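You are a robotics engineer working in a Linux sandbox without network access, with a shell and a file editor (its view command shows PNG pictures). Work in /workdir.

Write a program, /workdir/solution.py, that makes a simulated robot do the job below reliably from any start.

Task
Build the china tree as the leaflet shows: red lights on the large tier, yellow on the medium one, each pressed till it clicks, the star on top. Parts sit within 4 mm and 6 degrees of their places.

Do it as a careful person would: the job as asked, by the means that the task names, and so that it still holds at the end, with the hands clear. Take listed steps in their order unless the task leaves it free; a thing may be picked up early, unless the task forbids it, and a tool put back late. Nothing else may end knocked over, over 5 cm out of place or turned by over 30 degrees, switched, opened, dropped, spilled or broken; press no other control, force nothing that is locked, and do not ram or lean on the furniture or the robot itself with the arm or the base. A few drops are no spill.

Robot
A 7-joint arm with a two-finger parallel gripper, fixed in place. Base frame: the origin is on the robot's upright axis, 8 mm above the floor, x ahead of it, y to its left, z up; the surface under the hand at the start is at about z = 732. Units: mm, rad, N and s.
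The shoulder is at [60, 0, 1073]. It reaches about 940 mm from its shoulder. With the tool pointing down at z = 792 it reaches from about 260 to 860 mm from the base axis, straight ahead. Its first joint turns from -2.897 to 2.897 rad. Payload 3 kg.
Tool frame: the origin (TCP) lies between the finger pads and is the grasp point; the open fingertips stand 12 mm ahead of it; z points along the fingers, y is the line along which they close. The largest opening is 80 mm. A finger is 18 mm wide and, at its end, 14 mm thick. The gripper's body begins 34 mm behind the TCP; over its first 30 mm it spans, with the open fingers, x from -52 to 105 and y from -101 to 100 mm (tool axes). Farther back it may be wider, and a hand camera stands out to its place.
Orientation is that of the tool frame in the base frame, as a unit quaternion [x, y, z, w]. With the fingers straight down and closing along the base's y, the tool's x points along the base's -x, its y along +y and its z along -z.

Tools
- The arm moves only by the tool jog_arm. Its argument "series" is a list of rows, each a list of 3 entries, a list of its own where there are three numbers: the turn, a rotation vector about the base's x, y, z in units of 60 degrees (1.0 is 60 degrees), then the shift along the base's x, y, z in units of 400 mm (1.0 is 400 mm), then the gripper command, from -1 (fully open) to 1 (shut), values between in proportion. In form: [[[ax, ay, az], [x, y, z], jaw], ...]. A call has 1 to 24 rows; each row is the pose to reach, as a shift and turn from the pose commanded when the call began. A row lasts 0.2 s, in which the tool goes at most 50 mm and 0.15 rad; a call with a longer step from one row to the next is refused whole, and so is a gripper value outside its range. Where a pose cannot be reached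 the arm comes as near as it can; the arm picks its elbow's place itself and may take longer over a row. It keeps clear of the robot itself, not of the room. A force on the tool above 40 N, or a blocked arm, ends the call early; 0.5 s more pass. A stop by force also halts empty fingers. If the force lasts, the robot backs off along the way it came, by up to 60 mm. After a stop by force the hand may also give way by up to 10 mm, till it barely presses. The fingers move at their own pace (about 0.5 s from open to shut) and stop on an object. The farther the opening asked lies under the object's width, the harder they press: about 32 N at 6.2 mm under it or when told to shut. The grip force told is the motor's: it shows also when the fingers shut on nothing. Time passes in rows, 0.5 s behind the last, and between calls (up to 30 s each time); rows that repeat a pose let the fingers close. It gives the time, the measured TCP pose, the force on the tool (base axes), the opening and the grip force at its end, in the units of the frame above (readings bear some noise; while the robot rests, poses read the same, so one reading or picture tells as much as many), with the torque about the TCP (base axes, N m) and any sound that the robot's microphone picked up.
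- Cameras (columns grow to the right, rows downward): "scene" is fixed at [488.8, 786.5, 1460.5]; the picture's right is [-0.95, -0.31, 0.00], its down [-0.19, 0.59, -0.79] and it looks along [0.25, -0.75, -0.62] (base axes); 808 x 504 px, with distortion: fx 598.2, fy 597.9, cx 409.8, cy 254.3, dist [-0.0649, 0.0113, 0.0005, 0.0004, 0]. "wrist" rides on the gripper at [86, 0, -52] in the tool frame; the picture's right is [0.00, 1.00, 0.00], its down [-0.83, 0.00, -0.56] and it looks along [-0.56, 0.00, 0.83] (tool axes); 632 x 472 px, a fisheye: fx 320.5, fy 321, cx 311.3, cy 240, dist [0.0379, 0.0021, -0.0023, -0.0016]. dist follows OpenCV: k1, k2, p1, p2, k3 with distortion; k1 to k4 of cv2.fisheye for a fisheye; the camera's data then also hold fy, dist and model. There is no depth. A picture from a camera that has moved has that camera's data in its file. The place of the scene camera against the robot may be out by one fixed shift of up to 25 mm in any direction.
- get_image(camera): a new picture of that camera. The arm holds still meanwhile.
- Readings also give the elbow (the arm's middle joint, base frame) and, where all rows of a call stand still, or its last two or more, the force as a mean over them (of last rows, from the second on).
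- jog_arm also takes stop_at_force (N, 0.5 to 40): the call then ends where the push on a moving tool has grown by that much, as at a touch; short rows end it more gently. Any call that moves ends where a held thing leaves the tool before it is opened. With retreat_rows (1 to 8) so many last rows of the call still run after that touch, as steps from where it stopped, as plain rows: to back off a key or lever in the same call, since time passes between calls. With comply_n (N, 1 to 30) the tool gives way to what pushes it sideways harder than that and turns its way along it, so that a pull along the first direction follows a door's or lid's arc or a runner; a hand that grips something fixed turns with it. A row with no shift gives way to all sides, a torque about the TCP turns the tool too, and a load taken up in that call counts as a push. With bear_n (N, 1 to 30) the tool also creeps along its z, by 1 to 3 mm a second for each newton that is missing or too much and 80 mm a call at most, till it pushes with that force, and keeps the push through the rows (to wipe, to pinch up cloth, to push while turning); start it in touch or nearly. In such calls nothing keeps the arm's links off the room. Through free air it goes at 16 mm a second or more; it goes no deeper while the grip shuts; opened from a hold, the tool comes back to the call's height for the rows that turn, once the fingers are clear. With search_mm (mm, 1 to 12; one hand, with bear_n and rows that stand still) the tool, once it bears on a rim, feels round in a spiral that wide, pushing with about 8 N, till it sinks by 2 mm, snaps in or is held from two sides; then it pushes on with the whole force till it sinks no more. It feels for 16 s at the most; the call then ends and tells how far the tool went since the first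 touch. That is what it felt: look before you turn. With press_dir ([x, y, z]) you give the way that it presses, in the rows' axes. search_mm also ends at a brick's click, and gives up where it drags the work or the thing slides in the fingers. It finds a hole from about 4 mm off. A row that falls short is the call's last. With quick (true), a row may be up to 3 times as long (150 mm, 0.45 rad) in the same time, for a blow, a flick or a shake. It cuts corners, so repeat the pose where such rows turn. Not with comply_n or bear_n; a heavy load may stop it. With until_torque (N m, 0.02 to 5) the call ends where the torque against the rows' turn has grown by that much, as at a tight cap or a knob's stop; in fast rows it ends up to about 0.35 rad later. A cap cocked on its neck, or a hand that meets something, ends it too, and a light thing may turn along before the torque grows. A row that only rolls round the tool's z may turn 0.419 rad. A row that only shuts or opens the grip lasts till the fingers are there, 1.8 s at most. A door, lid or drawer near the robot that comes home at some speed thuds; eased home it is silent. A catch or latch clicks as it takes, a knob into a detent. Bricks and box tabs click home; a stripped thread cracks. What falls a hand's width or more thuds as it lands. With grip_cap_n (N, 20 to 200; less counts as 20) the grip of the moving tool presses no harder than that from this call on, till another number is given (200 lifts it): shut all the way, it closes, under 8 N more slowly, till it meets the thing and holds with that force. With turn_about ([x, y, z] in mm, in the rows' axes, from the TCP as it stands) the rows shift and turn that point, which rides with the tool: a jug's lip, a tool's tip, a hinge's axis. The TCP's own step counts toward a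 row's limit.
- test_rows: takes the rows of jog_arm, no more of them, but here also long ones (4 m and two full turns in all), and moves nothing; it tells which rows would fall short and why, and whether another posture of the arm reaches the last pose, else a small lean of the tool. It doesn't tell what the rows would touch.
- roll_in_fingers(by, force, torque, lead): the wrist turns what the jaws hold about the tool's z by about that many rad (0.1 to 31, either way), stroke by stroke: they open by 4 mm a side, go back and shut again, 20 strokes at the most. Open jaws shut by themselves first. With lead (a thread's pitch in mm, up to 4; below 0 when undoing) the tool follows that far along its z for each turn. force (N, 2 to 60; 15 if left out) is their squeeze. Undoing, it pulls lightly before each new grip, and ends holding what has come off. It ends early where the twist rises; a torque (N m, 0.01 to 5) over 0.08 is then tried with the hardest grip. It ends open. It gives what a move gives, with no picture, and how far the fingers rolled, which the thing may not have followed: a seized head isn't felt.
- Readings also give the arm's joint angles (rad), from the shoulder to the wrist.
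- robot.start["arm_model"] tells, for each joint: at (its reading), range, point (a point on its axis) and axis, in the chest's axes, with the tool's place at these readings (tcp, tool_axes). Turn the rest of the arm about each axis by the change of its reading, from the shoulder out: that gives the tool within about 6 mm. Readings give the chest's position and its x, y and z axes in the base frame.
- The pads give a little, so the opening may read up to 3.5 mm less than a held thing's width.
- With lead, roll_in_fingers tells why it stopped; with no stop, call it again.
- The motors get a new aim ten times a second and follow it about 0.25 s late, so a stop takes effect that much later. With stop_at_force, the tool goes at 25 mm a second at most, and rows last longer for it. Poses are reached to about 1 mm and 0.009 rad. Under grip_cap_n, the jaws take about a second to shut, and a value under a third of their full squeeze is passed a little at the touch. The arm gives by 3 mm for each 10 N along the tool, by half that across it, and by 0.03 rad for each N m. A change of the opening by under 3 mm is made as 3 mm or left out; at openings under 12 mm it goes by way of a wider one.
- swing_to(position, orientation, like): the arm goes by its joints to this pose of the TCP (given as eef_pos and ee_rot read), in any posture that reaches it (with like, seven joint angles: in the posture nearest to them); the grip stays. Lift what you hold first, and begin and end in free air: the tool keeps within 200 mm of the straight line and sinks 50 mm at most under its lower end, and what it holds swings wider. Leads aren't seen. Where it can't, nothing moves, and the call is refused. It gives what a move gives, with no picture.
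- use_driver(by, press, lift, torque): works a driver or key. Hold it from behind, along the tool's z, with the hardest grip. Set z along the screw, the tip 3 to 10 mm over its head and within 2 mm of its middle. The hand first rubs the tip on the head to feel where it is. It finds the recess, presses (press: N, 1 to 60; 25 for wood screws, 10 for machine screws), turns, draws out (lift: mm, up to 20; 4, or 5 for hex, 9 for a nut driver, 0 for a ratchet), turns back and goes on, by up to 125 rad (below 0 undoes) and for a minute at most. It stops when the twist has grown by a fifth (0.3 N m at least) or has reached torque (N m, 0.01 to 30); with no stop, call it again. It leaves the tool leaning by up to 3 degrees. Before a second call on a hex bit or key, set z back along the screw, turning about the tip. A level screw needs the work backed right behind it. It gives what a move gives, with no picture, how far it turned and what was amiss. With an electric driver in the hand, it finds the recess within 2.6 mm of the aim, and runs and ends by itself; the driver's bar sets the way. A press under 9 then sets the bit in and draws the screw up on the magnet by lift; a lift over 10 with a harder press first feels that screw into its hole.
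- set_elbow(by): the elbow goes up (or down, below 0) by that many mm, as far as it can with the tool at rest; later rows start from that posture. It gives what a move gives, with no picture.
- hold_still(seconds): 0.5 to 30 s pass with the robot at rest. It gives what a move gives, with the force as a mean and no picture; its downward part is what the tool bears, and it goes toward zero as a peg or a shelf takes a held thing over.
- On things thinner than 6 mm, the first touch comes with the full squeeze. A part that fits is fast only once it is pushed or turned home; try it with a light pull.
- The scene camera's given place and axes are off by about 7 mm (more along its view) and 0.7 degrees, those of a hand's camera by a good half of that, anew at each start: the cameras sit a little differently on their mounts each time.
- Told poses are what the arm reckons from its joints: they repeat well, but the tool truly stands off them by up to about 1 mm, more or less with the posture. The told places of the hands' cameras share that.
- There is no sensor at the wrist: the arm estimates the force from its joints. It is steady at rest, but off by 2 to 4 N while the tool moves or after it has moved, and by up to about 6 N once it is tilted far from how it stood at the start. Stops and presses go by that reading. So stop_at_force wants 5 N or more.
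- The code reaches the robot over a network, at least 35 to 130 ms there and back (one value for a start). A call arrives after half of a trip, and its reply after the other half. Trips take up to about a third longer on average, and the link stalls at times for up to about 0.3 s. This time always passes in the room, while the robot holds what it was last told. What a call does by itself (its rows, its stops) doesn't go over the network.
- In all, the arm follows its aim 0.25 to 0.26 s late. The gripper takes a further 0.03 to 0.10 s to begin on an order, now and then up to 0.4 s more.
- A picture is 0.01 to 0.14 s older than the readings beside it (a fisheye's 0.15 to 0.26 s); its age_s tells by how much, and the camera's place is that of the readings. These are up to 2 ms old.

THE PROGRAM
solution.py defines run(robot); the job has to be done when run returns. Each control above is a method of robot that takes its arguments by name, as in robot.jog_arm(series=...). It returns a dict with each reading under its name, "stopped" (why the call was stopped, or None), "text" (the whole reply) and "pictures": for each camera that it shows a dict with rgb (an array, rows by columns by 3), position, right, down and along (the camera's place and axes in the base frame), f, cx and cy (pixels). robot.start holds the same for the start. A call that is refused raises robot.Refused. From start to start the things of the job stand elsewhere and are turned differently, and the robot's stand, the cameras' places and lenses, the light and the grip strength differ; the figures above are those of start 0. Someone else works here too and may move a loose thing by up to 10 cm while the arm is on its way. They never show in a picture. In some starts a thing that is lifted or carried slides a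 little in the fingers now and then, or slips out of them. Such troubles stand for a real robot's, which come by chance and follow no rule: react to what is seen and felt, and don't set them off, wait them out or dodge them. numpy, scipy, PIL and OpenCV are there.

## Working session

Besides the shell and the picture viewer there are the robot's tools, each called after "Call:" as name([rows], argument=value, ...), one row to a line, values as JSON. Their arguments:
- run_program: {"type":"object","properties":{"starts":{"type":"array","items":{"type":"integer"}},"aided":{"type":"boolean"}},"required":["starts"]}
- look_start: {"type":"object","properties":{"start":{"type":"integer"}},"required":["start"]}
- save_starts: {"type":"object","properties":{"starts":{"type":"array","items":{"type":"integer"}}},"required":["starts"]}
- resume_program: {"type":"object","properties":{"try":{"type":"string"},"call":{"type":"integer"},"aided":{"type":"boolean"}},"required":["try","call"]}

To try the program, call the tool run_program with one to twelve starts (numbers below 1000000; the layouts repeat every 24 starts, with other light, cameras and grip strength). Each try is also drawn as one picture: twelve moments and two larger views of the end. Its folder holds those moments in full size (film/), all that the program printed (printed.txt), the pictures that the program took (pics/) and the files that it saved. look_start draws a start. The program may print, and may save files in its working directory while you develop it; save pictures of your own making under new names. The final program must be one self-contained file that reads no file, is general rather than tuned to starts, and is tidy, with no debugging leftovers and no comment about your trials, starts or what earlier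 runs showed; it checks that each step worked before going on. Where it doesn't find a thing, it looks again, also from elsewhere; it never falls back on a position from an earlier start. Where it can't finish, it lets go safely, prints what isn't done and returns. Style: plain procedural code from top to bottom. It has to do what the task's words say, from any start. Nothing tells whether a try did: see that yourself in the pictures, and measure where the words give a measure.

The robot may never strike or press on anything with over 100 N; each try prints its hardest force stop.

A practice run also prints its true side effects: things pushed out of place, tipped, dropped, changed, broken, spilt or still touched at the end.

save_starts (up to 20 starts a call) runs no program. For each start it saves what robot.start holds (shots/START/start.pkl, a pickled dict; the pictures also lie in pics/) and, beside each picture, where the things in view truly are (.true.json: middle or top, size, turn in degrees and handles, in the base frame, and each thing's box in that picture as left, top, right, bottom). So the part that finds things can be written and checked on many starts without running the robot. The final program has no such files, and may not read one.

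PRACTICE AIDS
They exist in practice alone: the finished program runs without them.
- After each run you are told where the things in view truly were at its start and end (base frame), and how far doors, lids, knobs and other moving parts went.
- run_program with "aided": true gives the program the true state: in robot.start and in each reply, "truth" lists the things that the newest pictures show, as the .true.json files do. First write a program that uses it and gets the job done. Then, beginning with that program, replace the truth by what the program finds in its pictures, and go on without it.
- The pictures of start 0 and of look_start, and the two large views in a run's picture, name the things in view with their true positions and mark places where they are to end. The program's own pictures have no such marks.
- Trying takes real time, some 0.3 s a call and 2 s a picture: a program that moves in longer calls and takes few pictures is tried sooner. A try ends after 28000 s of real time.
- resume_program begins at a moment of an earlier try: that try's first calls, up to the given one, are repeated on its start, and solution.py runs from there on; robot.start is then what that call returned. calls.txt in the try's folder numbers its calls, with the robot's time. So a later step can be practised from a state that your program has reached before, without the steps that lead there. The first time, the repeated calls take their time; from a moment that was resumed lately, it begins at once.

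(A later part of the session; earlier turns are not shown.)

```bash
cd /workdir && ls runs | tail -20 && cat src/f_job.py
```

```text
032_start8
032_start9
033_start10
033_start11
033_start12
033_start13
033_start14
033_start16
033_start17
033_start18
033_start19
033_start8
034_start12
034_start18
034_start20
034_start21
034_start22
034_start23
034_start3
034_start8
# ---------------------------------------------------------------- the plinth and the tiers

def plan_china(part, targets):
    """A grasp on the part's neck with which it can be put at one of the targets (position, axes)."""
    width, height = NECK[part["kind"]]
    azimuth, tilt = combinations(circle(24), np.array([-40, -32, -24, -16, -8, 0, 8, 16]) * DEG)
    grasps = rank(on_part(part, np.outer(height + 5 * abs(tilt), UP)), part["axes"] @ tool_axes(azimuth, tilt),
                  4 * abs(tilt) + 4 * np.maximum(tilt, 0), width + 20, 70, [part])
    positions, axes = (np.array(column) for column in zip(*targets))
    plans = []
    for pick in grasps[:12]:
        tools = axes @ part["axes"].T @ pick["axes"]
        places = rank(positions + axes @ part["axes"].T @ (pick["pos"] - part["pos"]), tools, 0, width + 20, 70,
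                      [part], pick["joints"])
        plans += [(pick, place) for place in places[:1]]
    plans.sort(key=lambda plan: plan[0]["cost"] + 2 * plan[1]["cost"])
    return best(plans, f"move the {part['kind']} part")


def take_china(part, targets):
    """Take the plinth or a tier by its neck, and give the planned pose for putting it down."""
    for _ in range(4):
        pick, place = plan_china(part, targets)
        travel(pick)
        before = dict(part)
        moved = measure(part, take_picture())
        turned = wrap(yaw_of(part) - yaw_of(before))
        if moved < 10 and abs(turned) < 10 * DEG:
            width = NECK[part["kind"]][0]
            if grasp(part, pick["pos"] + part["pos"] - before["pos"], pick["axes"], width + 20, width):
                return place
    raise Trouble(f"the {part['kind']} part cannot be taken")


def place_plinth():
    """Draw the plinth a little nearer if it stands at the end of the arm's reach."""
    plinth = world["plinth"]
    measure(plinth, look_down_on(plinth["pos"], 230))
    too_far = min(apart(plinth["pos"], arm["shoulder"]) - 715, 42 - plinth.get("drawn", 0))
    inward = unit((arm["shoulder"] - plinth["pos"]) * [1, 1, 0])
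    for shift in np.arange(too_far, 12, -8):
        for angle in np.array([0, 20, -20, 40, -40]) * DEG:
            target = plinth["pos"] + shift * turn_z(angle) @ inward
            if distance_to_all(target + 74 * level(circle(60)) + 8 * UP, [plinth]).min() > 8:
                take_china(plinth, [(target, plinth["axes"])])
                plinth["drawn"] = 42
                position, _ = tool_for(target, plinth["axes"])
                rise(6)
                move(position + 6 * UP, pace=10)
                feel_down(position[2], 3, 9)
                return release("loose", 20)


def seat_of(kind):
    """Where a tier belongs: position, yaw, and the turn after which it looks the same."""
    below = world[RESTS_ON[kind]]
    yaw = heading(below["pos"] - arm["shoulder"]) if kind == "large" else yaw_of(below)
    return below["pos"] + SEAT_HEIGHT[kind] * UP, yaw + 45 * DEG, (45 if kind == "small" else 90) * DEG


def is_seated(kind):
    tier, (position, yaw, period) = world[kind], seat_of(kind)
    in_line = kind == "large" or abs(wrap(yaw_of(tier) - yaw, period)) < 3.5 * DEG
    return np.linalg.norm(tier["pos"] - position) < 3.5 and lean_of(tier) < 3 * DEG and in_line


def seat_tier(tier):
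    """Put a tier on the part below it, or lift it and put it back if it sits badly or has to be turned."""
    kind = tier["kind"]
    below = world[RESTS_ON[kind]]
    if tier["state"] == "loose":
        measure(below, look_down_on(below["pos"], 230))
    position, yaw, period = seat_of(kind)
    targets = [(position, turn_z(angle)) for angle in yaw + np.arange(0, 6.28, period)]
    counts = [len(ready_to_press(dict(tier, pos=position, axes=axes))) for _, axes in targets]
    targets = [target for target, count in zip(targets, counts) if count == max(counts)]
    place = take_china(tier, targets)
    depth = PROFILE[below["kind"]][1][0] - SEAT_HEIGHT[kind]
    travel(dict(place, hover=depth + 18))
    found, _, quality = fit(tier, [take_picture()], (3, 3, 3, 0, 0, 3), reaches=(14, 6, 3, 2))
    if quality > 0.55:
        set_pose(tier, found)
        hold(tier)
    peck(*tool_for(*targets[place["index"]]), depth, search_pattern(3.5, 3.5), force=9)
    release("fitted", 20)
    below["state"] = "fitted"
    rise(70, pace=25)
    set_opening(80)
    measure(tier, take_picture())


def put_on_table(part, targets):
    """Move a tier to one of these free places (position, axes)."""
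    place = take_china(part, targets)
    travel(place)
    position, axes = tool_for(*targets[place["index"]])
    move(position + 20 * UP, axes, pace=20)
    feel_down(position[2], 4, 9)
    release("loose", 20)
    set_pose(part, {"pos": targets[place["index"]][0], "axes": targets[place["index"]][1]})
    rise(70, pace=25)


# ---------------------------------------------------------------- the lights

def light_grasps(light):
    """Ways to take a lying light, as arrays: position, axes, cost and whether it is taken end to end.
    The first way is the one that leans over its tip."""
    tilts = np.array([0, -45, -35, -25, -12, 12, 24]) * DEG
    ways = [(0, 0, -PICK_LEAN, 13, 0)]
    ways += [(quarter, skew, tilt, along, 0) for quarter in (0, 2) for tilt in tilts
             for along, skew in ((7, 0), (2, 0), (12, 0), (7, -20), (7, 20))]
    ways += [(quarter, skew, tilt, 8.5, aside) for quarter in (1, 3) for tilt in tilts
             for aside in np.linspace(-5.6, 5.6, 9) for skew in range(-18, 19, 6) if abs(aside) + abs(skew) / 3 < 7.7]
    quarter, skew, tilt, along, aside = np.array(ways).T
    axis = light["axes"][:, 2]
    azimuth = heading(axis) + (90 * quarter + skew) * DEG
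    height = FINGERTIP * np.cos(tilt) + 9 * abs(np.sin(tilt)) - LIGHT_RADIUS
    back = aside - 3 * np.sin(tilt)
    back[0] = 0
    positions = light["pos"] + np.outer(along, axis) + back[:, None] * level(azimuth) + np.outer(height, UP)
    endwise = quarter % 2 == 1
    cost = abs(tilt) + abs(along - 7) / 5 + abs(aside) / 3 + abs(skew) / 10 + 5 * endwise
    return positions, tool_axes(azimuth, tilt), cost, endwise


def leaning_grasp(light):
    positions, axes, _, _ = light_grasps(light)
    return [pose for pose in rank(positions[:1], axes[:1], 0, 22, 85, [light]) if pose["cost"] < 5]


def approach(light, pose):
    """Hover over a grasp and find the lying light again; tell whether it still lies as it did."""
    camera = pose["pos"] + pose["hover"] * UP + pose["axes"] @ CAMERA
    hidden = not all(in_sight(camera, on_part(light, along * UP), room) for along, room in ((-9, 2), (7, 5), (26, 1)))
    if not hidden:
        travel(pose)
    picture = look_down_on(middle_of(light), 200) if hidden else take_picture()
    others = [middle_of(other) for other in lights_of(light["kind"]) if other is not light]
    found = [new for new in find_lights(light["kind"], [picture], middle_of(light), 140)
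             if all(apart(middle_of(new), other) > 8 for other in others)]
    if not found:
        raise Trouble(f"a {light['kind']} light is not where it was")
    new = min(found, key=lambda new: apart(middle_of(new), middle_of(light)))
    same = apart(middle_of(new), middle_of(light)) < 4 and new["axes"][:, 2] @ light["axes"][:, 2] > np.cos(9 * DEG)
    light.update(pos=new["pos"], axes=new["axes"])
    if same and hidden:
        travel(pose)
    return same


def plan_laying(light, position, axes):
    """Where to lay a light, held by the tool at this pose, so that it is easy to take with a leaning hand."""
    block, spots = world["block"], free_spots(42)
    cost = (apart(spots, block["pos"]) / 300 + 3 * ramp(distance_to(block, spots), 130, 60)
            + 3 * ramp(apart(spots, world["plinth"]["pos"]), 260, 140) + 2 * ramp(room_to_edge(spots), 160, 70))
    index, yaw = combinations(np.argsort(cost)[:30], circle(12))
    laid_axes = turn_z(yaw) @ turn([0, np.pi / 2, 0])
    laid = spots[index] + LIGHT_RADIUS * UP - 8.5 * level(yaw)
    over, leaning, _, _ = light_grasps(new_part(light["kind"], np.zeros(3), turn([0, np.pi / 2, 0])))
    wrists = laid + 130 * level(yaw)
    cost = cost[index] + 3 * ramp(apart(wrists, world["plinth"]["pos"]), 260, 160)
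    picks = rank(laid + turn_z(yaw) @ over[0], turn_z(yaw) @ leaning[0], cost, 40, 85, [light])[:60]
    chosen = [pick["index"] for pick in picks]
    if not chosen:
        return []
    axis = light["axes"][:, 2]
    down = abs(axis[2]) * axes[:, 2] - UP
    down = unit(down - down @ axis * axis)
    flatten = turn(np.arccos(-down[2]) * unit(np.cross(UP, down)))
    turns = turn_z(yaw[chosen] - heading(flatten @ axis)) @ flatten
    return rank(laid[chosen] + turns @ (position - light["pos"]), turns @ axes, [pick["cost"] for pick in picks],
                50, 45, [light])


def lay_down(light):
    pose = best(plan_laying(light, *tool_pose()), "lay a light down")
    travel(pose)
    move(pose["pos"] + 14 * UP, pace=20)
    feel_down(pose["pos"][2], 3)
    release("loose")
    light["pos"][2] = world["table"] + LIGHT_RADIUS
    rise(20, pace=10)


def ways_to_take(light):
    positions, axes, cost, endwise = light_grasps(light)
    ways = []
    for group, opening, width, extra in ((~endwise, 24, 12.4, 0), (~endwise, 17, 12.4, 1.5), (endwise, 46, 37, 0)):
        ways += [dict(pose, opening=opening, width=width)
                 for pose in rank(positions[group], axes[group], cost[group] + extra, opening, 85, [light])]
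    return sorted(ways, key=lambda way: way["cost"])


def shift_block(light):
    """Draw the block a little away from a light that lies against it, with the fingertips on its top."""
    block = world["block"]
    beside = (middle_of(light) - block["pos"]) @ block["axes"] * [1, 1, 0]
    away = block["axes"] @ unit(np.clip(beside, -BLOCK_SIZE / 2, BLOCK_SIZE / 2) - beside)
    along, azimuth = combinations([0, -26, 12], yaw_of(block) + circle(8))
    positions = on_part(block, np.outer(along, [1, 0, 0]) + (BLOCK_SIZE[2] + FINGERTIP) * UP)
    pose = best(rank(positions, tool_axes(azimuth, 0), abs(along) / 20, 30, 60, [block]), "shift the block")
    travel(pose)
    rise(-40, opening=30, pace=10)
    if abs(feel_down(pose["pos"][2], 4)) < 3:
        block["shifted"] = True
        move(arm["pos"] + 5 * pressing())
        move(arm["pos"] + 27 * away * [1, 1, 0], pace=3, give=20)
    rise(65, pace=15)
    set_opening(80)
    block["pos"] = block["pos"] + 25 * away * [1, 1, 0] * block.get("shifted", 0)
    measure(block, take_picture())


def move_aside(light):
    """Take a light whichever way it can be taken, and lay it in the open."""
    block = world["block"]
    for tries in range(6):
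        against_block = distance_to(block, middle_of(light)) < 25 and light["pos"][2] < world["table"] + 12
        if against_block and "shifted" not in block and (tries == 3 or not ways_to_take(light)):
            shift_block(light)
        pose = best(ways_to_take(light), f"take a {light['kind']} light")
        if approach(light, pose):
            ways = [way for way in ways_to_take(light) if np.trace(way["axes"].T @ pose["axes"]) > 2.7]
            if ways and grasp(light, ways[0]["pos"], ways[0]["axes"], ways[0]["opening"], ways[0]["width"], touch=True):
                return lay_down(light)
    raise Trouble(f"a {light['kind']} light cannot be taken")


def clear_round_plinth():
    """Take away the lights that the growing tree would cover or shut in."""
    outward = unit((world["plinth"]["pos"] - arm["shoulder"]) * [1, 1, 0])
    for light in lights_of("yellow", "loose"):
        offset = middle_of(light) - world["plinth"]["pos"]
        if apart(offset, outward * np.clip(offset @ outward, 0, 200)) < 175 and ways_to_take(light):
            move_aside(light)


def check_held(light, picture):
    """Find a held light's stem in a picture, and allow for any slide in the fingers."""
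    shifts = level_grid(0, 13, 0.2)[..., :2] @ [tool_pose()[1][:, 1], light["axes"][:, 2]]
    seen = sample(picture[light["kind"]], project(picture, on_part(light, -5 * UP) + shifts))
    aside, along, _ = np.moveaxis(abs(level_grid(0, 5.6, 0.2)), -1, 0)
    score = mean_under(seen, (aside < 3.1) & (along < 5.1)) - mean_under(seen, (aside > 3.1) & (along < 5.1))
    score[abs(shifts @ tool_pose()[1][:, 1]) > 2] = 0
    shift = shifts.reshape(-1, 3)[score.argmax()]
    if score.max() < 0.3 or np.linalg.norm(shift) > 6:
        raise Trouble(f"a {light['kind']} light has slid in the fingers")
    light["pos"] = light["pos"] + shift
    hold(light)


def take_lying(light):
    """Take a lying light with the hand leaning over its tip, so that it can be turned upright."""
    for _ in range(8):
        poses = leaning_grasp(light)
        if not poses:
            move_aside(light)
            continue
        if approach(light, poses[0]):
            positions, axes, _, _ = light_grasps(light)
            if grasp(light, positions[0], axes[0], 22, 2 * LIGHT_RADIUS, touch=True):
                return
    raise Trouble(f"a {light['kind']} light cannot be taken")


def take_from_block(part, height, back, tilt, azimuths, width):
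    """Take a standing light or the star, this far over its shoulder and back from its axis."""
    block = world["block"]
    for _ in range(4):
        azimuth = yaw_of(block) + azimuths
        offsets = height * UP - back * level(azimuth)
        pose = best(rank(part["pos"] + offsets, tool_axes(azimuth, tilt), 0, width + 10, 70, [part]), "reach into the block")
        travel(pose)
        picture = take_picture()
        if measure(block, picture) > 5:
            continue
        if not stands_in(part["kind"], [picture], part["pos"]):
            part["state"] = "loose"
            break
        if grasp(part, part["pos"] + offsets[pose["index"]], pose["axes"], width + 10, width):
            return rise(18, pace=8)
    raise Trouble(f"the {part['kind']} part cannot be taken from the block")


def lever(tier, socket, side, tip):
    """The tool pose with one fingertip on the tier's ledge and the other this high over a socket."""
    radius, height, opening = LEDGE[tier["kind"]]
    span = SOCKET_RADIUS[tier["kind"]] - radius
    outward = level(circle(4)[socket])
    rock = turn(np.cross(UP, outward) * np.arcsin((height - SOCKET_HEIGHT - tip) / span))
    position = radius * outward + height * UP + rock @ ((span - 7 - opening / 2) * outward + FINGERTIP * UP)
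    yaw = turn_z(yaw_of(tier))
    return tier["pos"] + yaw @ position, yaw @ rock @ tool_axes(heading(outward) + side * np.pi / 2, 0)


def lever_poses(tier, socket):
    """Poses from which the hand can rock onto the light in a socket."""
    poses, ignore = [], [world[tier["kind"]], *lights_on(tier)]
    for side in (1, -1):
        positions, axes = (np.array(column) for column in zip(*[lever(tier, socket, side, tip) for tip in (36, 24)]))
        for pose in rank(positions[:1], axes[:1], 0, LEDGE[tier["kind"]][2], 45, ignore):
            rocked, reached = inverse(positions[1:] - 12 * UP, axes[1:], pose["joints"][None])
            if reached[0] and rocked[0, 3] > 0.75:
                poses.append(dict(pose, side=side))
    return sorted(poses, key=lambda pose: pose["cost"])


def ready_to_press(tier):
    """The tier's lights that have not clicked yet and can be reached."""
    return [light for light in sorted(lights_on(tier), key=lambda light: light["socket"])
            if light["state"] == "started" and lever_poses(tier, light["socket"])]


def free_sockets(tier):
    return sorted(set(range(4)) - {light["socket"] for light in lights_on(tier)})


def socket_poses(tier, which, ignore=()):
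    """The best pose for starting a light in each of these sockets, with the tilted hand facing the tier.
    The most awkward socket comes first; there are no poses unless all of them are reached."""
    socket, bearing = combinations(which, np.arange(-75, 76, 7.5) * DEG)
    holes = on_part(tier, sockets(tier["kind"])[socket])
    azimuth = heading(tier["pos"] - holes) + bearing
    poses = {}
    for pose in rank(holes - 8.7 * level(azimuth) + 19 * UP, tool_axes(azimuth, UPRIGHT_TILT), bearing ** 2, 22, 95,
                     ignore, near=np.array([0, 0, 0, 2, 0, 0.7, -0.8])):
        poses.setdefault(socket[pose["index"]], dict(pose, socket=socket[pose["index"]], azimuth=azimuth[pose["index"]]))
    return list(poses.values())[::-1] if len(poses) == len(which) else []


def bring_to_hand(tier):
    """Move a tier to a place on the table where the hand gets at all of its sockets."""
    spots = free_spots(PROFILE[tier["kind"]][0][-1] + 25, [tier] + lights_on(tier))
    cost = (abs(apart(spots, arm["shoulder"]) - 510) / 20 + apart(spots, tier["pos"]) / 300
            + 4 * ramp(abs(heading(spots - arm["shoulder"])), 1.0, 1.7)
            + 6 * ramp(distance_to_all(spots + 5 * UP, [tier] + lights_on(tier)) - RIM_RADIUS[tier["kind"]], 140, 30))
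    before, places = dict(tier), []
    for i in np.argsort(cost)[:30]:
        for yaw in heading(spots[i] - arm["shoulder"]) + np.array([0, 45]) * DEG:
            set_pose(tier, {"pos": spots[i], "axes": turn_z(yaw)})
            poses = socket_poses(tier, range(4), lights_on(tier))
            places += [dict(tier, cost=cost[i] + 2 * pose["cost"]) for pose in poses[:1]]
    set_pose(tier, before)
    place = best(sorted(places, key=lambda place: place["cost"]), f"work on the {tier['kind']} tier")
    put_on_table(tier, [(place["pos"], place["axes"] @ quarter) for quarter in turn_z(circle(4))])


def stem_showing(light, picture):
    """How much of a held light's stem is seen, in mm."""
    points = on_part(light, np.outer(np.linspace(-9.75, -0.25, 20), UP))
    return 10 * np.mean(sample(picture[light["kind"]], project(picture, points)) > 0.4)


def push_in(mouth):
    """Push a held light down from a socket's mouth in small steps, unless it stands on the rim; tell how deep it goes."""
    feel_down(mouth[2] + 1.5, 0)
    unloaded, depths = arm["reading"]["wrist_force"][2], []
    for step in range(12):
        depths.append(mouth[2] - tool_pose()[0][2])
        stuck = step == 3 and depths[3] - depths[1] < 0.6 or arm["reading"]["wrist_force"][2] - unloaded > 12
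        if stuck or depths[-1] > START_DEPTH - 0.4:
            break
        move(arm["pos"] + min(1.6, START_DEPTH + 0.3 - depths[-1]) * pressing(), give=15)
    move(arm["pos"] - (tool_pose()[0][2] - arm["pos"][2]) * pressing())
    return depths[-1]


def start_in_socket(light, tier):
    """Push the held light's stem just far enough into a free socket to stay there."""
    for _ in range(3):
        pose = best(socket_poses(tier, free_sockets(tier)), "reach a socket")
        travel(pose)
        picture = take_picture()
        if measure(tier, picture) < 5:
            break
    hole, clicks = on_part(tier, sockets(tier["kind"])[pose["socket"]]), arm["clicks"]
    for offset in search_pattern(5, 1.7, pose["azimuth"]):
        check_held(light, picture)
        mouth = tool_pose()[0] + hole - light["pos"] + offset + STEM[light["kind"]] * UP
        move(mouth + 25 * UP, pace=20)
        depth = push_in(mouth)
        if depth > START_DEPTH - 1 and stem_showing(light, take_picture()) < 7.5:
            release("fitted" if arm["clicks"] > clicks else "started", 9)
            light.update(pos=hole, axes=np.eye(3), holder=tier["kind"], socket=pose["socket"])
            return rise(35, pace=10)
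        move(mouth + 25 * UP, pace=5)
        if abs(depth) > 2:
            break
        picture = take_picture()
    raise Trouble(f"a {light['kind']} light does not go into its socket")


def pressing():
    """The way to drive the yielding arm so that it pushes straight down."""
    reach = arm["pos"] - arm["shoulder"]
    return -UP - np.interp(np.hypot(*reach[:2]), [600, 720, 800], [0.3, 0.23, 0.14]) * level(heading(reach))


def press_home(light, tier):
    """Bear on the tier's ledge with one finger, and rock the hand so that the other presses the light till it clicks."""
    for _ in range(3):
        pose = best(lever_poses(tier, light["socket"]), "press a light")
        travel(pose)
        picture = take_picture()
        if measure(tier, picture) < 5:
            break
    if not stands_in(light["kind"], [picture], light["pos"] + 5 * UP):
        raise Trouble(f"a {light['kind']} light does not stand in its socket")
    rest, rest_axes = lever(tier, light["socket"], pose["side"], 35.5)
    move(rest + 30 * UP, rest_axes, LEDGE[tier["kind"]][2], pace=5)
    above = feel_down(rest[2], 4)
    clicks, drive = arm["clicks"], above * UP + 9 * pressing()
    for force, tip in ((17, 26), (21, 25.3), (25, 24.6), (28, 24), (30, 24)) if abs(above) < 3 else ():
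        with suppress(Trouble):
            move(rest + drive, rest_axes, pace=3, give=25)
            felt = np.array(arm["reading"]["wrist_force"])
            drive += 0.12 * felt * [1, 1, 0] + np.clip(0.5 * (force - felt[2]), -3, 3) * pressing()
            position, axes = lever(tier, light["socket"], pose["side"], tip)
            move(position + drive, axes, pace=0.5, give=25)
        if arm["clicks"] > clicks:
            light["state"] = "fitted"
            break
    move(rest + max(above, 0) * UP, rest_axes, pace=4)
    rise(30, pace=15)
    if light["state"] != "fitted":
        raise Trouble(f"a {light['kind']} light does not click")


def start_light(tier):
    """Start one more light in a tier while that stands on the table."""
    colour, poses = COLOUR[tier["kind"]], socket_poses(tier, free_sockets(tier))
    if tier["state"] != "loose" or not poses or poses[0]["cost"] > 8.5 and not lights_on(tier):
        bring_to_hand(tier)
    lights = lights_of(colour, "standing") or sorted(lights_of(colour, "loose"), key=lambda light: not leaning_grasp(light))
    if not lights:
        raise Trouble(f"a {colour} light is missing")
    if lights[0]["state"] == "standing":
        take_from_block(lights[0], 16.5, 7, UPRIGHT_TILT, circle(24), 2 * LIGHT_RADIUS)
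    else:
        take_lying(lights[0])
    start_in_socket(lights[0], tier)


# ---------------------------------------------------------------- the star

def star_poses(tilts):
    top = world["small"]["pos"] + SEAT_HEIGHT["star"] * UP
    azimuth, tilt = combinations(yaw_of(world["medium"]) + circle(4), tilts)
    poses = rank(top + STAR_GRIP * UP, tool_axes(azimuth, tilt), 4 * abs(tilt), 20, 35, [world["star"]])
    return [dict(pose, tilt=tilt[pose["index"]]) for pose in poses]


def fit_star():
    star, small = world["star"], world["small"]
    tilt = best(star_poses(np.array([0, -10, -20]) * DEG), "reach the top")["tilt"]
    take_from_block(star, STAR_GRIP, 0, tilt, circle(2), 7.5)
    pose = best(star_poses([tilt]), "reach the top")
    travel(pose)
    measure(small, take_picture())
    position = tool_pose()[0] + small["pos"] + SEAT_HEIGHT["star"] * UP - star["pos"]
    peck(position, pose["axes"], STEM["star"], search_pattern(5, 1.7, heading(pose["axes"][:, 0])), force=12)
    release("fitted")
    rise(60, pace=15)


# ---------------------------------------------------------------- the job

def put_away():
    """Set whatever is in the hand down on a free spot of the table."""
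    part = arm["held"]
    if not part:
        return
    if part["kind"] in LIGHTS:
        return lay_down(part)
    spots = free_spots(PROFILE[part["kind"]][0][-1] + 15 if part["kind"] in PROFILE else 70)
    index, yaw = combinations(np.argsort(apart(spots, arm["pos"]))[:20], circle(12))
    height = -(held_points() @ arm["axes"][2]).min()
    poses = rank(spots[index] + max(height, 16) * UP, turn_z(yaw) @ arm["axes"], 0, 80, 40)
    travel(best(poses, f"put the {part['kind']} part down"))
    feel_down(poses[0]["pos"][2], 6, 9, 8)
    release("loose", 20)
    rise(70, pace=20)


def add_tier(kind):
    """Put a tier on the tree and click its lights home; what is already done is passed over."""
    tier = world[kind]
    while kind in COLOUR and free_sockets(tier):
        start_light(tier)
    if world["plinth"]["state"] == "loose":
        clear_round_plinth()
        place_plinth()
    for _ in range(5):
        if is_seated(kind):
            for light in ready_to_press(tier):
                press_home(light, tier)
            inspect(tier)
            if kind in COLOUR and free_sockets(tier):
                raise Trouble(f"a {COLOUR[kind]} light has come out")
            if is_seated(kind) and all(light["state"] == "fitted" for light in lights_on(tier)):
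                return
        seat_tier(tier)
    raise Trouble(f"the {kind} tier cannot be finished")


def attempt(name, step, *arguments):
    """Do a step; after trouble, empty the hand, look over the table again and go on with it."""
    troubles = []
    while len(troubles) < 9 and troubles[-4:] != 4 * troubles[-1:] or not troubles:
        try:
            if troubles:
                put_away()
                if step is not survey:
                    survey()
            step(*arguments)
            return True
        except (Trouble, arm["robot"].Refused) as trouble:
            print(f"{name}: {trouble}")
            troubles.append(str(trouble))
    return False


def withdraw():
    """Set down whatever is still held, and take the open hand clear of the work."""
    with suppress(Trouble, arm["robot"].Refused):
        put_away()
    with suppress(Trouble, arm["robot"].Refused):
        if arm["held"]:
            feel_down(world["table"], 0, slack=np.inf)
            release("loose")
        rise(np.clip(world["table"] + 380 - arm["pos"][2], 20, 150), pace=20)


def run(robot):
    begin(robot)
    steps = [("finding the parts", survey),
             ("the large tier with the red lights", add_tier, "large"),
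             ("the medium tier with the yellow lights", add_tier, "medium"),
             ("the small tier", add_tier, "small"),
             ("the star", fit_star)]
    while steps and attempt(*steps[0]):
        steps.pop(0)
    withdraw()
    print("Not done: " + ", ".join(step[0] for step in steps) if steps else "The tree is built.")
```

```bash
cd /workdir && cat src/a_head.py src/c_hand.py src/d_move.py
```

```text
"""Build the china tree in the order of its leaflet.

The hand camera finds and measures every part. A lying light is taken with the
hand leaning over it, turned upright and started in its socket while the tier
still stands firm on the table. Once the tier is stacked, one fingertip presses
each light till it clicks, while the other keeps the tier from tipping.
Units are mm, rad and N, in the base frame.
"""
from contextlib import suppress

import cv2
import numpy as np
from scipy import ndimage
from scipy.optimize import least_squares
from scipy.spatial.transform import Rotation

DEG = np.pi / 180
UP = np.array([0.0, 0.0, 1.0])

# The parts. A tier's origin is the middle of its foot; it has eight lobes, and its
# sockets lie on its x and y axes. A light's or the star's origin is its shoulder.
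RIM_RADIUS = {"large": 92.2, "medium": 63.8, "small": 38.9}
RIM_HEIGHT = 9.5
SOCKET_RADIUS = {"large": 89.3, "medium": 62.4}
SOCKET_HEIGHT = 24.0
SEAT_HEIGHT = {"large": 34.0, "medium": 58.0, "small": 54.0, "star": 84.0}
NECK = {"plinth": (20, 74), "large": (53, 73), "medium": (39, 69), "small": (20, 81)}  # width, height
PROFILE = {  # height over radius
    "plinth": ([0, 10, 11, 27, 28, 55, 74], [87, 84, 45, 45, 34, 28, 12]),
    "large": ([0, 26.5, 27, 34, 80, 97, 105], [78, 78, 58, 57, 24, 24, 8]),
    "medium": ([0, 19.5, 20, 26, 53, 70, 75], [74, 74, 54, 53, 24, 24, 8]),
    "small": ([0, 10, 11, 41, 49], [84, 84, 66, 10, 8]),
}
LIGHTS = ("red", "yellow")
COLOUR = {"large": "red", "medium": "yellow"}
LIGHT_RADIUS = 6.2
LIGHT_SHAPE = np.array([[-10, 2.4], [-9, 3], [-6, 3], [-3, 3], [-0.1, 3], [0, 6.1], [3, 6.2], [7, 6.2], [11, 6.2],
                        [14.5, 5.9], [18, 4.9], [20, 4.1], [22, 3.2], [24, 2.2], [26.3, 1], [27, 0.1]])
STEM = {"red": 10.0, "yellow": 10.0, "star": 13.0}
BLOCK_SIZE = np.array([220.0, 75.0, 20.0])
BLOCK_HOLES = np.array([[x, y, 20.0] for y in (-20, 20) for x in (-83.6, -45.5, -7.5, 30.6)])
STAR_HOLE = np.array([82.0, 0.0, 20.0])
RESTS_ON = {"large": "plinth", "medium": "large", "small": "medium"}
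TABLE_ABOUT = 738.0

# The hand, and how it holds things.
CAMERA = np.array([86.0, 0.0, -52.0])
FINGERTIP = 12.3
PICK_LEAN = 50 * DEG
UPRIGHT_TILT = np.pi / 2 - PICK_LEAN
START_DEPTH = 4.8
STAR_GRIP = 31.0
LEDGE = {  # where a fingertip holds a tier down (toward the socket, up), and the opening that spans to the socket
    "large": (33.0, 58.0, 39.0),
    "medium": (-24.0, 54.0, 78.0),
}

arm = {}     # the robot, its kinematics, the commanded pose and the last reading
eye = {}     # the table's colour and the camera mount's error
world = {}   # the table's height, the parts and the map of everything else


class Trouble(Exception):
    """A step did not work out."""


# ---------------------------------------------------------------- geometry

def unit(v):
    v = np.asarray(v, float)
    return v / (np.linalg.norm(v, axis=-1, keepdims=True) + 1e-12)


def turn(vector):
    return Rotation.from_rotvec(vector).as_matrix()


def turn_z(angle):
    return turn(np.multiply.outer(angle, UP))


def level(angle):
    """The level unit vector(s) at this heading."""
    return np.stack([np.cos(angle), np.sin(angle), np.zeros_like(angle, float)], -1)


def heading(v):
    return np.arctan2(v[..., 1], v[..., 0])


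def apart(a, b):
    """Distance seen from above."""
    return np.linalg.norm((a - b)[..., :2], axis=-1)


def wrap(angle, period=2 * np.pi):
    return (angle + period / 2) % period - period / 2


def circle(count):
    return np.arange(count) * 2 * np.pi / count


def combinations(*values):
    return [v.ravel() for v in np.meshgrid(*values, indexing="ij")]


def tool_axes(azimuth, tilt):
    """Tool orientation(s) with the camera looking toward azimuth. With a positive tilt the
    fingers point that way too; with a negative one the hand leans that way."""
    return turn_z(azimuth) @ turn(np.multiply.outer(np.pi - np.asarray(tilt), [0, 1.0, 0]))


def new_part(kind, position, axes, state="loose"):
    return {"kind": kind, "pos": np.array(position, float), "axes": axes, "state": state}


def on_part(part, points):
    return np.asarray(points) @ part["axes"].T + part["pos"]


def yaw_of(part):
    return heading(part["axes"][:, 0])


def lean_of(part):
    return np.arccos(np.clip(part["axes"][2, 2], -1, 1))


def rim(kind, count, outward=0.0):
    angle = circle(count)
    radius = RIM_RADIUS[kind] * (1 + 0.05 * np.cos(8 * angle)) + outward
    return level(angle) * radius[:, None] + RIM_HEIGHT * UP


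def sockets(kind):
    return level(circle(4)) * SOCKET_RADIUS[kind] + SOCKET_HEIGHT * UP


# ---------------------------------------------------------------- keeping clear of things

def box_points(xs, ys, zs):
    return np.stack(combinations(xs, ys, zs), -1).astype(float)


def finger_pieces(opening):
    """Points on the two pads and the two knuckles, in the tool frame."""
    pad = box_points([-9, 0, 9], [0, 7, 14], [FINGERTIP, 2, -8])
    knuckle = np.concatenate([box_points([-10, 10], [y - 10, y], [z])
                              for y, z in ((15, -8), (20, -17), (26, -26), (26, -35))])
    return [(piece + [0, opening / 2, 0]) * [1, side, 1] for piece in (pad, knuckle) for side in (-1, 1)]


def hand_points(opening):
    """Points of the whole hand in the tool frame, and the room that each needs round it."""
    pieces = [(np.concatenate(finger_pieces(opening)), 1),
              (box_points([-20, 0, 20], np.linspace(-100, 100, 15), [-35]), 4),
              (box_points([0], np.linspace(-80, 80, 9), [-60, -90]), 28),
              (box_points([-53, -33], [-17, 0, 17], [-47, -66, -84]), 4),
              (np.array([[x, y, z] for x, z in ((98, -51), (112, -71), (77, -65), (55, -82)) for y in (-14, 0, 14)]), 4),
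              (box_points([0], [0], [-140, -175, -210]), 56),
              (box_points([0], [-65], [-135]), 34)]
    return np.concatenate([p for p, _ in pieces]), np.concatenate([np.full(len(p), room) for p, room in pieces])


def profile_distances(kind):
    radius, height = np.mgrid[:260, :260]
    solid = height <= np.interp(radius, *PROFILE[kind], right=-1)
    return ndimage.distance_transform_edt(~solid) - ndimage.distance_transform_edt(solid)


PROFILE_DISTANCE = {kind: profile_distances(kind) for kind in PROFILE}


def distance_to(part, points):
    local = (points - part["pos"]) @ part["axes"]
    radius, height = np.hypot(local[..., 0], local[..., 1]), local[..., 2]
    if part["kind"] in PROFILE:
        return PROFILE_DISTANCE[part["kind"]][tuple(np.clip(np.rint([radius, height]), 0, 259).astype(int))]
    if part["kind"] in LIGHTS:
        body = np.hypot(radius, height - np.clip(height, 3, 15)) - LIGHT_RADIUS
        return np.minimum(body, np.hypot(radius, height - np.clip(height, -8, 24)) - 3)
    size = BLOCK_SIZE if part["kind"] == "block" else np.array([50, 10, 54])
    beyond = abs(local - size[2] / 2 * UP) - size / 2
    return np.linalg.norm(np.maximum(beyond, 0), axis=-1) + np.minimum(beyond.max(-1), 0)


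def all_parts():
    named = [world[kind] for kind in (*PROFILE, "block", "star") if kind in world]
    return [part for part in named + world["lights"] if part["state"] != "held"]


def map_lookup(values, points):
    cell = np.rint((points - world["map corner"]) / 10).astype(int)[..., :values.ndim]
    return values[tuple(np.moveaxis(np.clip(cell, 0, np.array(values.shape) - 1), -1, 0))]


def room_to_edge(points):
    """How far these points are inside the bare table top."""
    return map_lookup(world["table map"], points)


def distance_to_all(points, ignore=()):
    distance = map_lookup(world["room map"], points)
    low, high = points.reshape(-1, 3).min(0), points.reshape(-1, 3).max(0)
    for part in all_parts():
        near = np.linalg.norm(part["pos"] - np.clip(part["pos"], low, high)) < (60 if part["kind"] in LIGHTS else 200)
        if near and not any(part is other for other in ignore):
            distance = np.minimum(distance, distance_to(part, points))
    return distance


def in_sight(camera, spot, room=0.5):
    """Whether the line from the camera to a spot passes everything but the lying lights with this much room."""
    ray = spot + np.outer(np.arange(8, 200, 3), unit(camera - spot))
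    return distance_to_all(ray, [light for light in world["lights"] if light["state"] == "loose"]).min() > room


def map_room(pictures):
    """Carve the space over the table: a point that is seen against bare table or floor is empty."""
    grid = level_grid(world["centre"], 800, 10)
    known = np.min([distance_to(part, grid * [1, 1, 0] + part["pos"] * UP) for part in all_parts()], 0) < 40
    bare = ndimage.binary_closing(np.fmax.reduce(looks_like(pictures, "wood", grid)) > 0.5, iterations=2) | known
    labels, _ = ndimage.label(ndimage.binary_opening(bare, iterations=2))
    bare = labels == np.bincount(labels[known]).argmax()
    solid = ~bare & (apart(grid, arm["shoulder"]) > 500)
    layers = []
    for height in range(0, 300, 10):
        points = grid[solid] + height * UP
        wood, warm, red = (looks_like(pictures, colour, points) for colour in ("wood", "teak", "red"))
        empty = ((wood > 0.7) | (warm > 0.9) & (red < 0.6)).any(0)
        solid[solid] = ~empty & ~np.isnan(wood).all(0) if height == 0 else ~empty
        layers.append(ndimage.binary_opening(solid, np.ones((2, 2))))
    voxels = np.pad(np.stack(layers, -1), ((0, 0), (0, 0), (0, 14)))
    world["map corner"] = grid[0, 0]
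    world["table map"] = 10 * ndimage.distance_transform_edt(bare)
    world["room map"] = 10 * ndimage.distance_transform_edt(~voxels) - 14


def hand_gap(positions, axes, opening, ignore=()):
    """The free room round the hand at each pose; the table counts only where the body would touch it."""
    local, room = hand_points(opening)
    points = positions[:, None] + local @ axes.transpose(0, 2, 1)
    gap = (distance_to_all(points, ignore) - room).min(1)
    over_table = (points[..., 2] - world["table"] - room)[:, room > 1].min(1)
    return np.where(over_table < -1, -1, gap)


def arm_gap(joints):
    """The free room round the wrist and the forearm."""
    _, _, pivots, axes = forward(joints)
    elbow, wrist = pivots[:, 3], pivots[:, 5]
    points = np.stack([wrist + 60 * axes[:, 5], wrist - 60 * axes[:, 5]]
                      + [wrist + share * (elbow - wrist) for share in (0, 0.2, 0.4, 0.6)], 1)
    return np.minimum(distance_to_all(points), points[..., 2] - world["table"]).min(1) - 75


# ---------------------------------------------------------------- the arm's postures

def forward(joints):
    """The tool's place and axes, and each joint's pivot and axis, for rows of joint angles."""
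    rotation, shift = np.eye(3), np.zeros((len(joints), 3))
    pivots, axes = [], []
    for pivot, axis, angle in zip(arm["pivots"], arm["joint axes"], (joints - arm["model angles"]).T):
        pivots.append(rotation @ pivot + shift)
        rotation = rotation @ turn(np.outer(angle, axis))
        axes.append(rotation @ axis)
        shift = pivots[-1] - rotation @ pivot
    return rotation @ arm["model tcp"] + shift, rotation @ arm["model axes"], np.stack(pivots, 1), np.stack(axes, 1)


def inverse(positions, axes, joints=None):
    """Joint angles, with the elbow up, for rows of tool poses, and which of the poses are reached."""
    low, high = arm["limits"]
    if joints is None:
        joints = np.tile([0, 0.5, 0, 1.9, 0, 0.7, 0], (len(positions), 1))
        joints[:, 0] = heading(positions - 200 * axes[:, :, 2] - arm["shoulder"])
        yaw = np.arctan2(-axes[:, 1, 0] - axes[:, 0, 1], axes[:, 1, 1] - axes[:, 0, 0])
        middle = (low[6] + high[6]) / 2
        joints[:, 6] = middle + wrap(joints[:, 0] - yaw - middle)
    joints = np.clip(joints, low, high)
    for _ in range(30):
        tcp, tool, pivots, joint_axes = forward(joints)
        error = np.hstack([(positions - tcp) / 400, Rotation.from_matrix(axes @ tool.transpose(0, 2, 1)).as_rotvec()])
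        effect = np.concatenate([np.cross(joint_axes, tcp[:, None] - pivots) / 400, joint_axes], 2)
        ease = np.clip(np.minimum(joints - low, high - joints) / 0.15, 0.02, 1) * [1, 1, 0.05, 1, 1, 1, 1]
        eased = effect * ease[..., None]
        step = (eased @ np.linalg.solve(effect.transpose(0, 2, 1) @ eased + 2e-4 * np.eye(6), error[..., None]))[..., 0]
        joints = np.clip(joints + step / np.maximum(1, abs(step).max(1, keepdims=True) / 0.4), low, high)
    return joints, np.linalg.norm(error, axis=1) < 0.003


def rank(positions, axes, cost, opening, hover, ignore=(), near=None):
    """The poses that the hand can come down to from a height of hover, the best first."""
    positions = np.broadcast_to(positions, (len(axes), 3))
    index = np.flatnonzero(np.linalg.norm(positions - 207 * axes[:, :, 2] - arm["shoulder"], axis=1) < 810)
    if len(index):
        gap = hand_gap(positions[index], axes[index], opening, ignore)
        index, gap = index[gap > 0], gap[gap > 0]
    if not len(index):
        return []
    positions, axes, cost = positions[index], axes[index], np.broadcast_to(cost, len(axes))[index]
    below, reached = inverse(positions, axes)
    above, reached_above = inverse(positions + hover * UP, axes, below)
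    good = reached & reached_above & (abs(above - below).max(1) < 0.7) & (arm_gap(below) > 0)
    good &= (hand_gap(positions + hover * UP, axes, 80, ignore) > 0) & (abs(below[:, 0]) < 2.05)
    for refused in arm["refused"]:
        good &= abs(above - refused).max(1) > 0.3
    near = np.array(arm["reading"]["joint angles"]) if near is None else near
    low, high = arm["limits"]
    cost = (cost + 4 * ramp(gap, 10, 0) ** 2 + 3 * abs(below[:, 2]) + 6 * ramp(below[:, 3], 1.2, 0.5)
            + 3 * ramp(abs(below[:, 0]), 1.5, 2) + 2 * ramp(np.minimum(below - low, high - below)[:, 4:].min(1), 0.3, 0)
            + abs(above - near) @ [0.1, 0.1, 0.1, 0.1, 0.3, 0.3, 0.2])
    return [{"pos": positions[i], "axes": axes[i], "hover": hover, "joints": above[i], "cost": cost[i], "index": index[i]}
            for i in np.argsort(cost) if good[i]]


def best(poses, purpose):
    if not poses:
        raise Trouble("no room or reach to " + purpose)
    return poses[0]


# ---------------------------------------------------------------- moving

def begin(robot):
    start, model = robot.start, robot.start["arm_model"]
    chest, origin = np.array(start["chest axes"], float), np.array(start["chest position"], float)
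    limits = np.array(model["range"], float).T + [[0.12], [-0.12]]
    limits[0, 3] = 0.55
    for state in (arm, eye, world):
        state.clear()
    arm.update({"robot": robot, "reading": start, "opening": 80.0, "held": None, "clicks": 0, "limits": limits,
                "refused": [],
                "pivots": np.array(model["point"]) @ chest + origin, "joint axes": unit(np.array(model["axis"]) @ chest),
                "model angles": np.array(model["at"]), "model tcp": np.array(model["tcp"]) @ chest + origin,
                "model axes": Rotation.from_matrix((np.array(model["tool_axes"]) @ chest).T).as_matrix()})
    arm["shoulder"] = arm["pivots"][0]
    arm["pos"], arm["axes"] = tool_pose()
    eye["mount"] = np.zeros(6)
    world.update({"table": TABLE_ABOUT, "lights": []})


def tool_pose():
    return np.array(arm["reading"]["eef_pos"], float), Rotation.from_quat(arm["reading"]["ee_rot"]).as_matrix()


def note(reply):
    """Keep a reading, carry the held part along in the model, and notice when it is gone."""
    arm["reading"] = reply
    arm["clicks"] += "snap" in str(reply.get("heard"))
    if arm["held"]:
        part, (position, axes) = arm["held"], tool_pose()
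        set_pose(part, {"pos": position + axes @ arm["held pos"], "axes": axes @ arm["held axes"]})
        if reply["gripper_width"] < 0.3 * arm["held width"] or "left the tool" in (reply["stopped"] or ""):
            part["state"], arm["held"] = "loose", None
            arm["pos"], arm["axes"] = position, axes
            raise Trouble(f"the {part['kind']} part slipped out of the fingers")


def move(position, axes=None, opening=None, pace=40.0, force=None, give=8.0):
    """Go straight to a pose, pace mm a row. With a force, stop at a touch and tell whether there was one."""
    axes = arm["axes"] if axes is None else axes
    arm["opening"] = arm["opening"] if opening is None else opening
    shift = position - arm["pos"]
    rotation = Rotation.from_matrix(axes @ arm["axes"].T).as_rotvec()
    count = int(np.clip(np.ceil(max(np.linalg.norm(shift) / pace, np.linalg.norm(rotation) / 0.1)), 1, 24))
    rows = [[(rotation * share / (60 * DEG)).tolist(), (shift * share / 400).tolist(), float(1 - arm["opening"] / 40)]
            for share in np.arange(1, count + 1) / count]
    reply = arm["robot"].jog_arm(series=rows, **({"stop_at_force": force} if force else {}))
    touched = bool(force) and "the force on the tool" in (reply["stopped"] or "")
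    if touched:
        position = arm["pos"] + unit(shift) * (unit(shift) @ (reply["eef_pos"] - arm["pos"]))
    arm["pos"], arm["axes"] = np.array(position, float), axes
    note(reply)
    if reply["stopped"] and not touched or np.linalg.norm(reply["eef_pos"] - arm["pos"]) > give:
        arm["pos"], arm["axes"] = tool_pose()
        if not arm["held"]:
            arm["opening"] = min(80, reply["gripper_width"] + 6)
        raise Trouble(f"the hand was held up ({reply['stopped']})")
    return touched


def rise(by, **options):
    return move(arm["pos"] + by * UP, **options)


def set_opening(opening):
    move(arm["pos"], opening=opening)


def feel_down(height, beyond, force=6.0, slack=1.5):
    """Lower the tool gently till it touches, expecting that at this height; tell how far above it ends."""
    for _ in range(4):
        before = arm["pos"][2]
        touched = rise(height - beyond - before, pace=2.0, force=force)
        if not touched or arm["pos"][2] < height + slack or before - arm["pos"][2] < 1:
            break
    return tool_pose()[0][2] - height


def held_points():
    part = arm["held"]
    if part["kind"] in PROFILE:
        points = (level(circle(24)) * np.linspace(0, PROFILE[part["kind"]][0][-1], 5)[:, None, None]).reshape(-1, 3)
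    else:
        points = box_points([-5, 5], [-5, 5], [-STEM[part["kind"]], 8, 27])
    return points @ arm["held axes"].T + arm["held pos"]


def path_gap(joints):
    positions, axes, _, _ = forward(joints)
    gap = min(hand_gap(positions, axes, 80).min(), arm_gap(joints).min() + 10)
    lowest = held_points() if arm["held"] else finger_pieces(80)[0]
    points = positions[:, None] + np.concatenate([lowest, hand_points(80)[0]]) @ axes.transpose(0, 2, 1)
    return min(gap, distance_to_all(points[:, :len(lowest)]).min(), points[..., 2].min() - world["table"] - 10)


def swing(position, axes, joints, splits=3):
    """Go to a pose by the joints; a way that the arm refuses is tried in halves."""
    try:
        reply = arm["robot"].swing_to(position=position.tolist(), like=joints.tolist(),
                                      orientation=Rotation.from_matrix(axes).as_quat().tolist())
    except arm["robot"].Refused:
        if not splits:
            raise
        middle = (joints + arm["reading"]["joint angles"]) / 2
        positions, tools, _, _ = forward(middle[None])
        swing(positions[0], tools[0], middle, splits - 1)
        return swing(position, axes, joints, splits - 1)
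    arm["pos"], arm["axes"] = position, axes
    note(reply)
    if reply["stopped"]:
        arm["pos"], arm["axes"] = tool_pose()
        raise Trouble(f"the arm was held up ({reply['stopped']})")


def travel(pose):
    """Go up as far as is needed, swing over, and come down to hover over the pose."""
    ends = np.array([arm["pos"], pose["pos"] + pose["hover"] * UP])
    axes = np.array([arm["axes"], pose["axes"]])
    joints = np.array([arm["reading"]["joint angles"], pose["joints"]])
    for floor in world["table"] + np.arange(60, 480, 20):
        raised = np.maximum(ends, [-np.inf, -np.inf, floor])
        joints, reached = inverse(raised, axes, joints)
        raised[~reached] = forward(joints)[0][~reached]
        if path_gap(np.linspace(*joints, 40)) > 15:
            break
    else:
        raise Trouble("no free way for the arm")
    if raised[0, 2] > ends[0, 2] + 0.5:
        move(raised[0], pace=25)
    if not arm["held"] and arm["opening"] < 77:
        set_opening(80)
    try:
        swing(raised[1], axes[1], joints[1])
    except arm["robot"].Refused:
        arm["refused"].append(pose["joints"])
        raise
    if raised[1, 2] > ends[1, 2] + 0.5:
        move(ends[1], pace=25)


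def take_picture():
    note(arm["robot"].hold_still(seconds=0.5))
    raw = arm["robot"].get_image(camera="wrist")["pictures"]["wrist"]
    return develop(dict(raw, hand=(*tool_pose(), arm["reading"]["gripper_width"])))


def look_down_on(point, distance):
    """Take a picture of a point from as nearly above it as can be."""
    azimuth, tilt, farther = combinations(circle(12), np.array([-50, -36, -22, -8]) * DEG, [0, 50, 100])
    axes = tool_axes(azimuth, tilt)
    ahead = CAMERA + np.outer(distance + farther, [-np.sin(22 * DEG), 0, np.cos(22 * DEG)])
    positions = point - np.einsum("nij,nj->ni", axes, ahead)
    travel(best(rank(positions, axes, 8 * abs(tilt + 22 * DEG) + farther / 40, 80, 0), "look"))
    return take_picture()


def hold(part):
    position, axes = tool_pose()
    part["state"] = "held"
    arm.update({"held": part, "held pos": (part["pos"] - position) @ axes, "held axes": axes.T @ part["axes"],
                "held width": arm["reading"]["gripper_width"]})


def grasp(part, position, axes, opening, width, touch=False):
    """Come down from the hover, to a touch of the fingertips if asked, and shut; tell whether the part is held."""
    hover = arm["pos"]
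    move(position + 35 * UP, axes, opening, pace=20)
    above = feel_down(position[2], 3 if touch else 0)
    if above < 2.5:
        if touch:
            rise(1.0)
        set_opening(0)
        if -4 < arm["reading"]["gripper_width"] - width < 2.5:
            part["pos"] = part["pos"] + touch * above * UP
            part["pos"] += (tool_pose()[0] - middle_of(part)) @ axes[:, 1] * axes[:, 1]
            hold(part)
            return True
        set_opening(opening)
    rise(hover[2] - arm["pos"][2], pace=15)
    return False


def release(state, widen=12.0):
    arm["held"]["state"], arm["held"] = state, None
    set_opening(min(80, arm["reading"]["gripper_width"] + widen))


def tool_for(position, axes):
    """The tool pose(s) that bring the held part to the given pose(s)."""
    tool = axes @ arm["held axes"].T
    return position - tool @ arm["held pos"], tool


def peck(position, axes, depth, offsets, force=6.0, slack=2.0):
    """Lower the held part into a seat of this depth, trying one sideways offset after another."""
    for offset in offsets:
        move(position + offset + (depth + 4) * UP, axes, pace=20)
        above = feel_down(position[2], 12, force, slack)
        if -7 < above < slack:
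            return
        rise(max(position[2] + depth + 4 - arm["pos"][2], 4), pace=15)
        if not 0 < above < depth + 3:
            break
    raise Trouble(f"the {arm['held']['kind']} part does not go into its seat")


def search_pattern(along, across, azimuth=0.0):
    """Offsets in an ellipse with these half axes, the nearest first."""
    row, column = combinations(np.arange(-4, 5), np.arange(-6, 7))
    offsets = 1.6 * np.stack([column + row % 2 / 2, row * 0.87, 0 * row], -1)
    size = np.hypot(offsets[:, 0] / along, offsets[:, 1] / across)
    return offsets[np.argsort(size)[:np.sum(size <= 1)]] @ turn_z(azimuth).T
```

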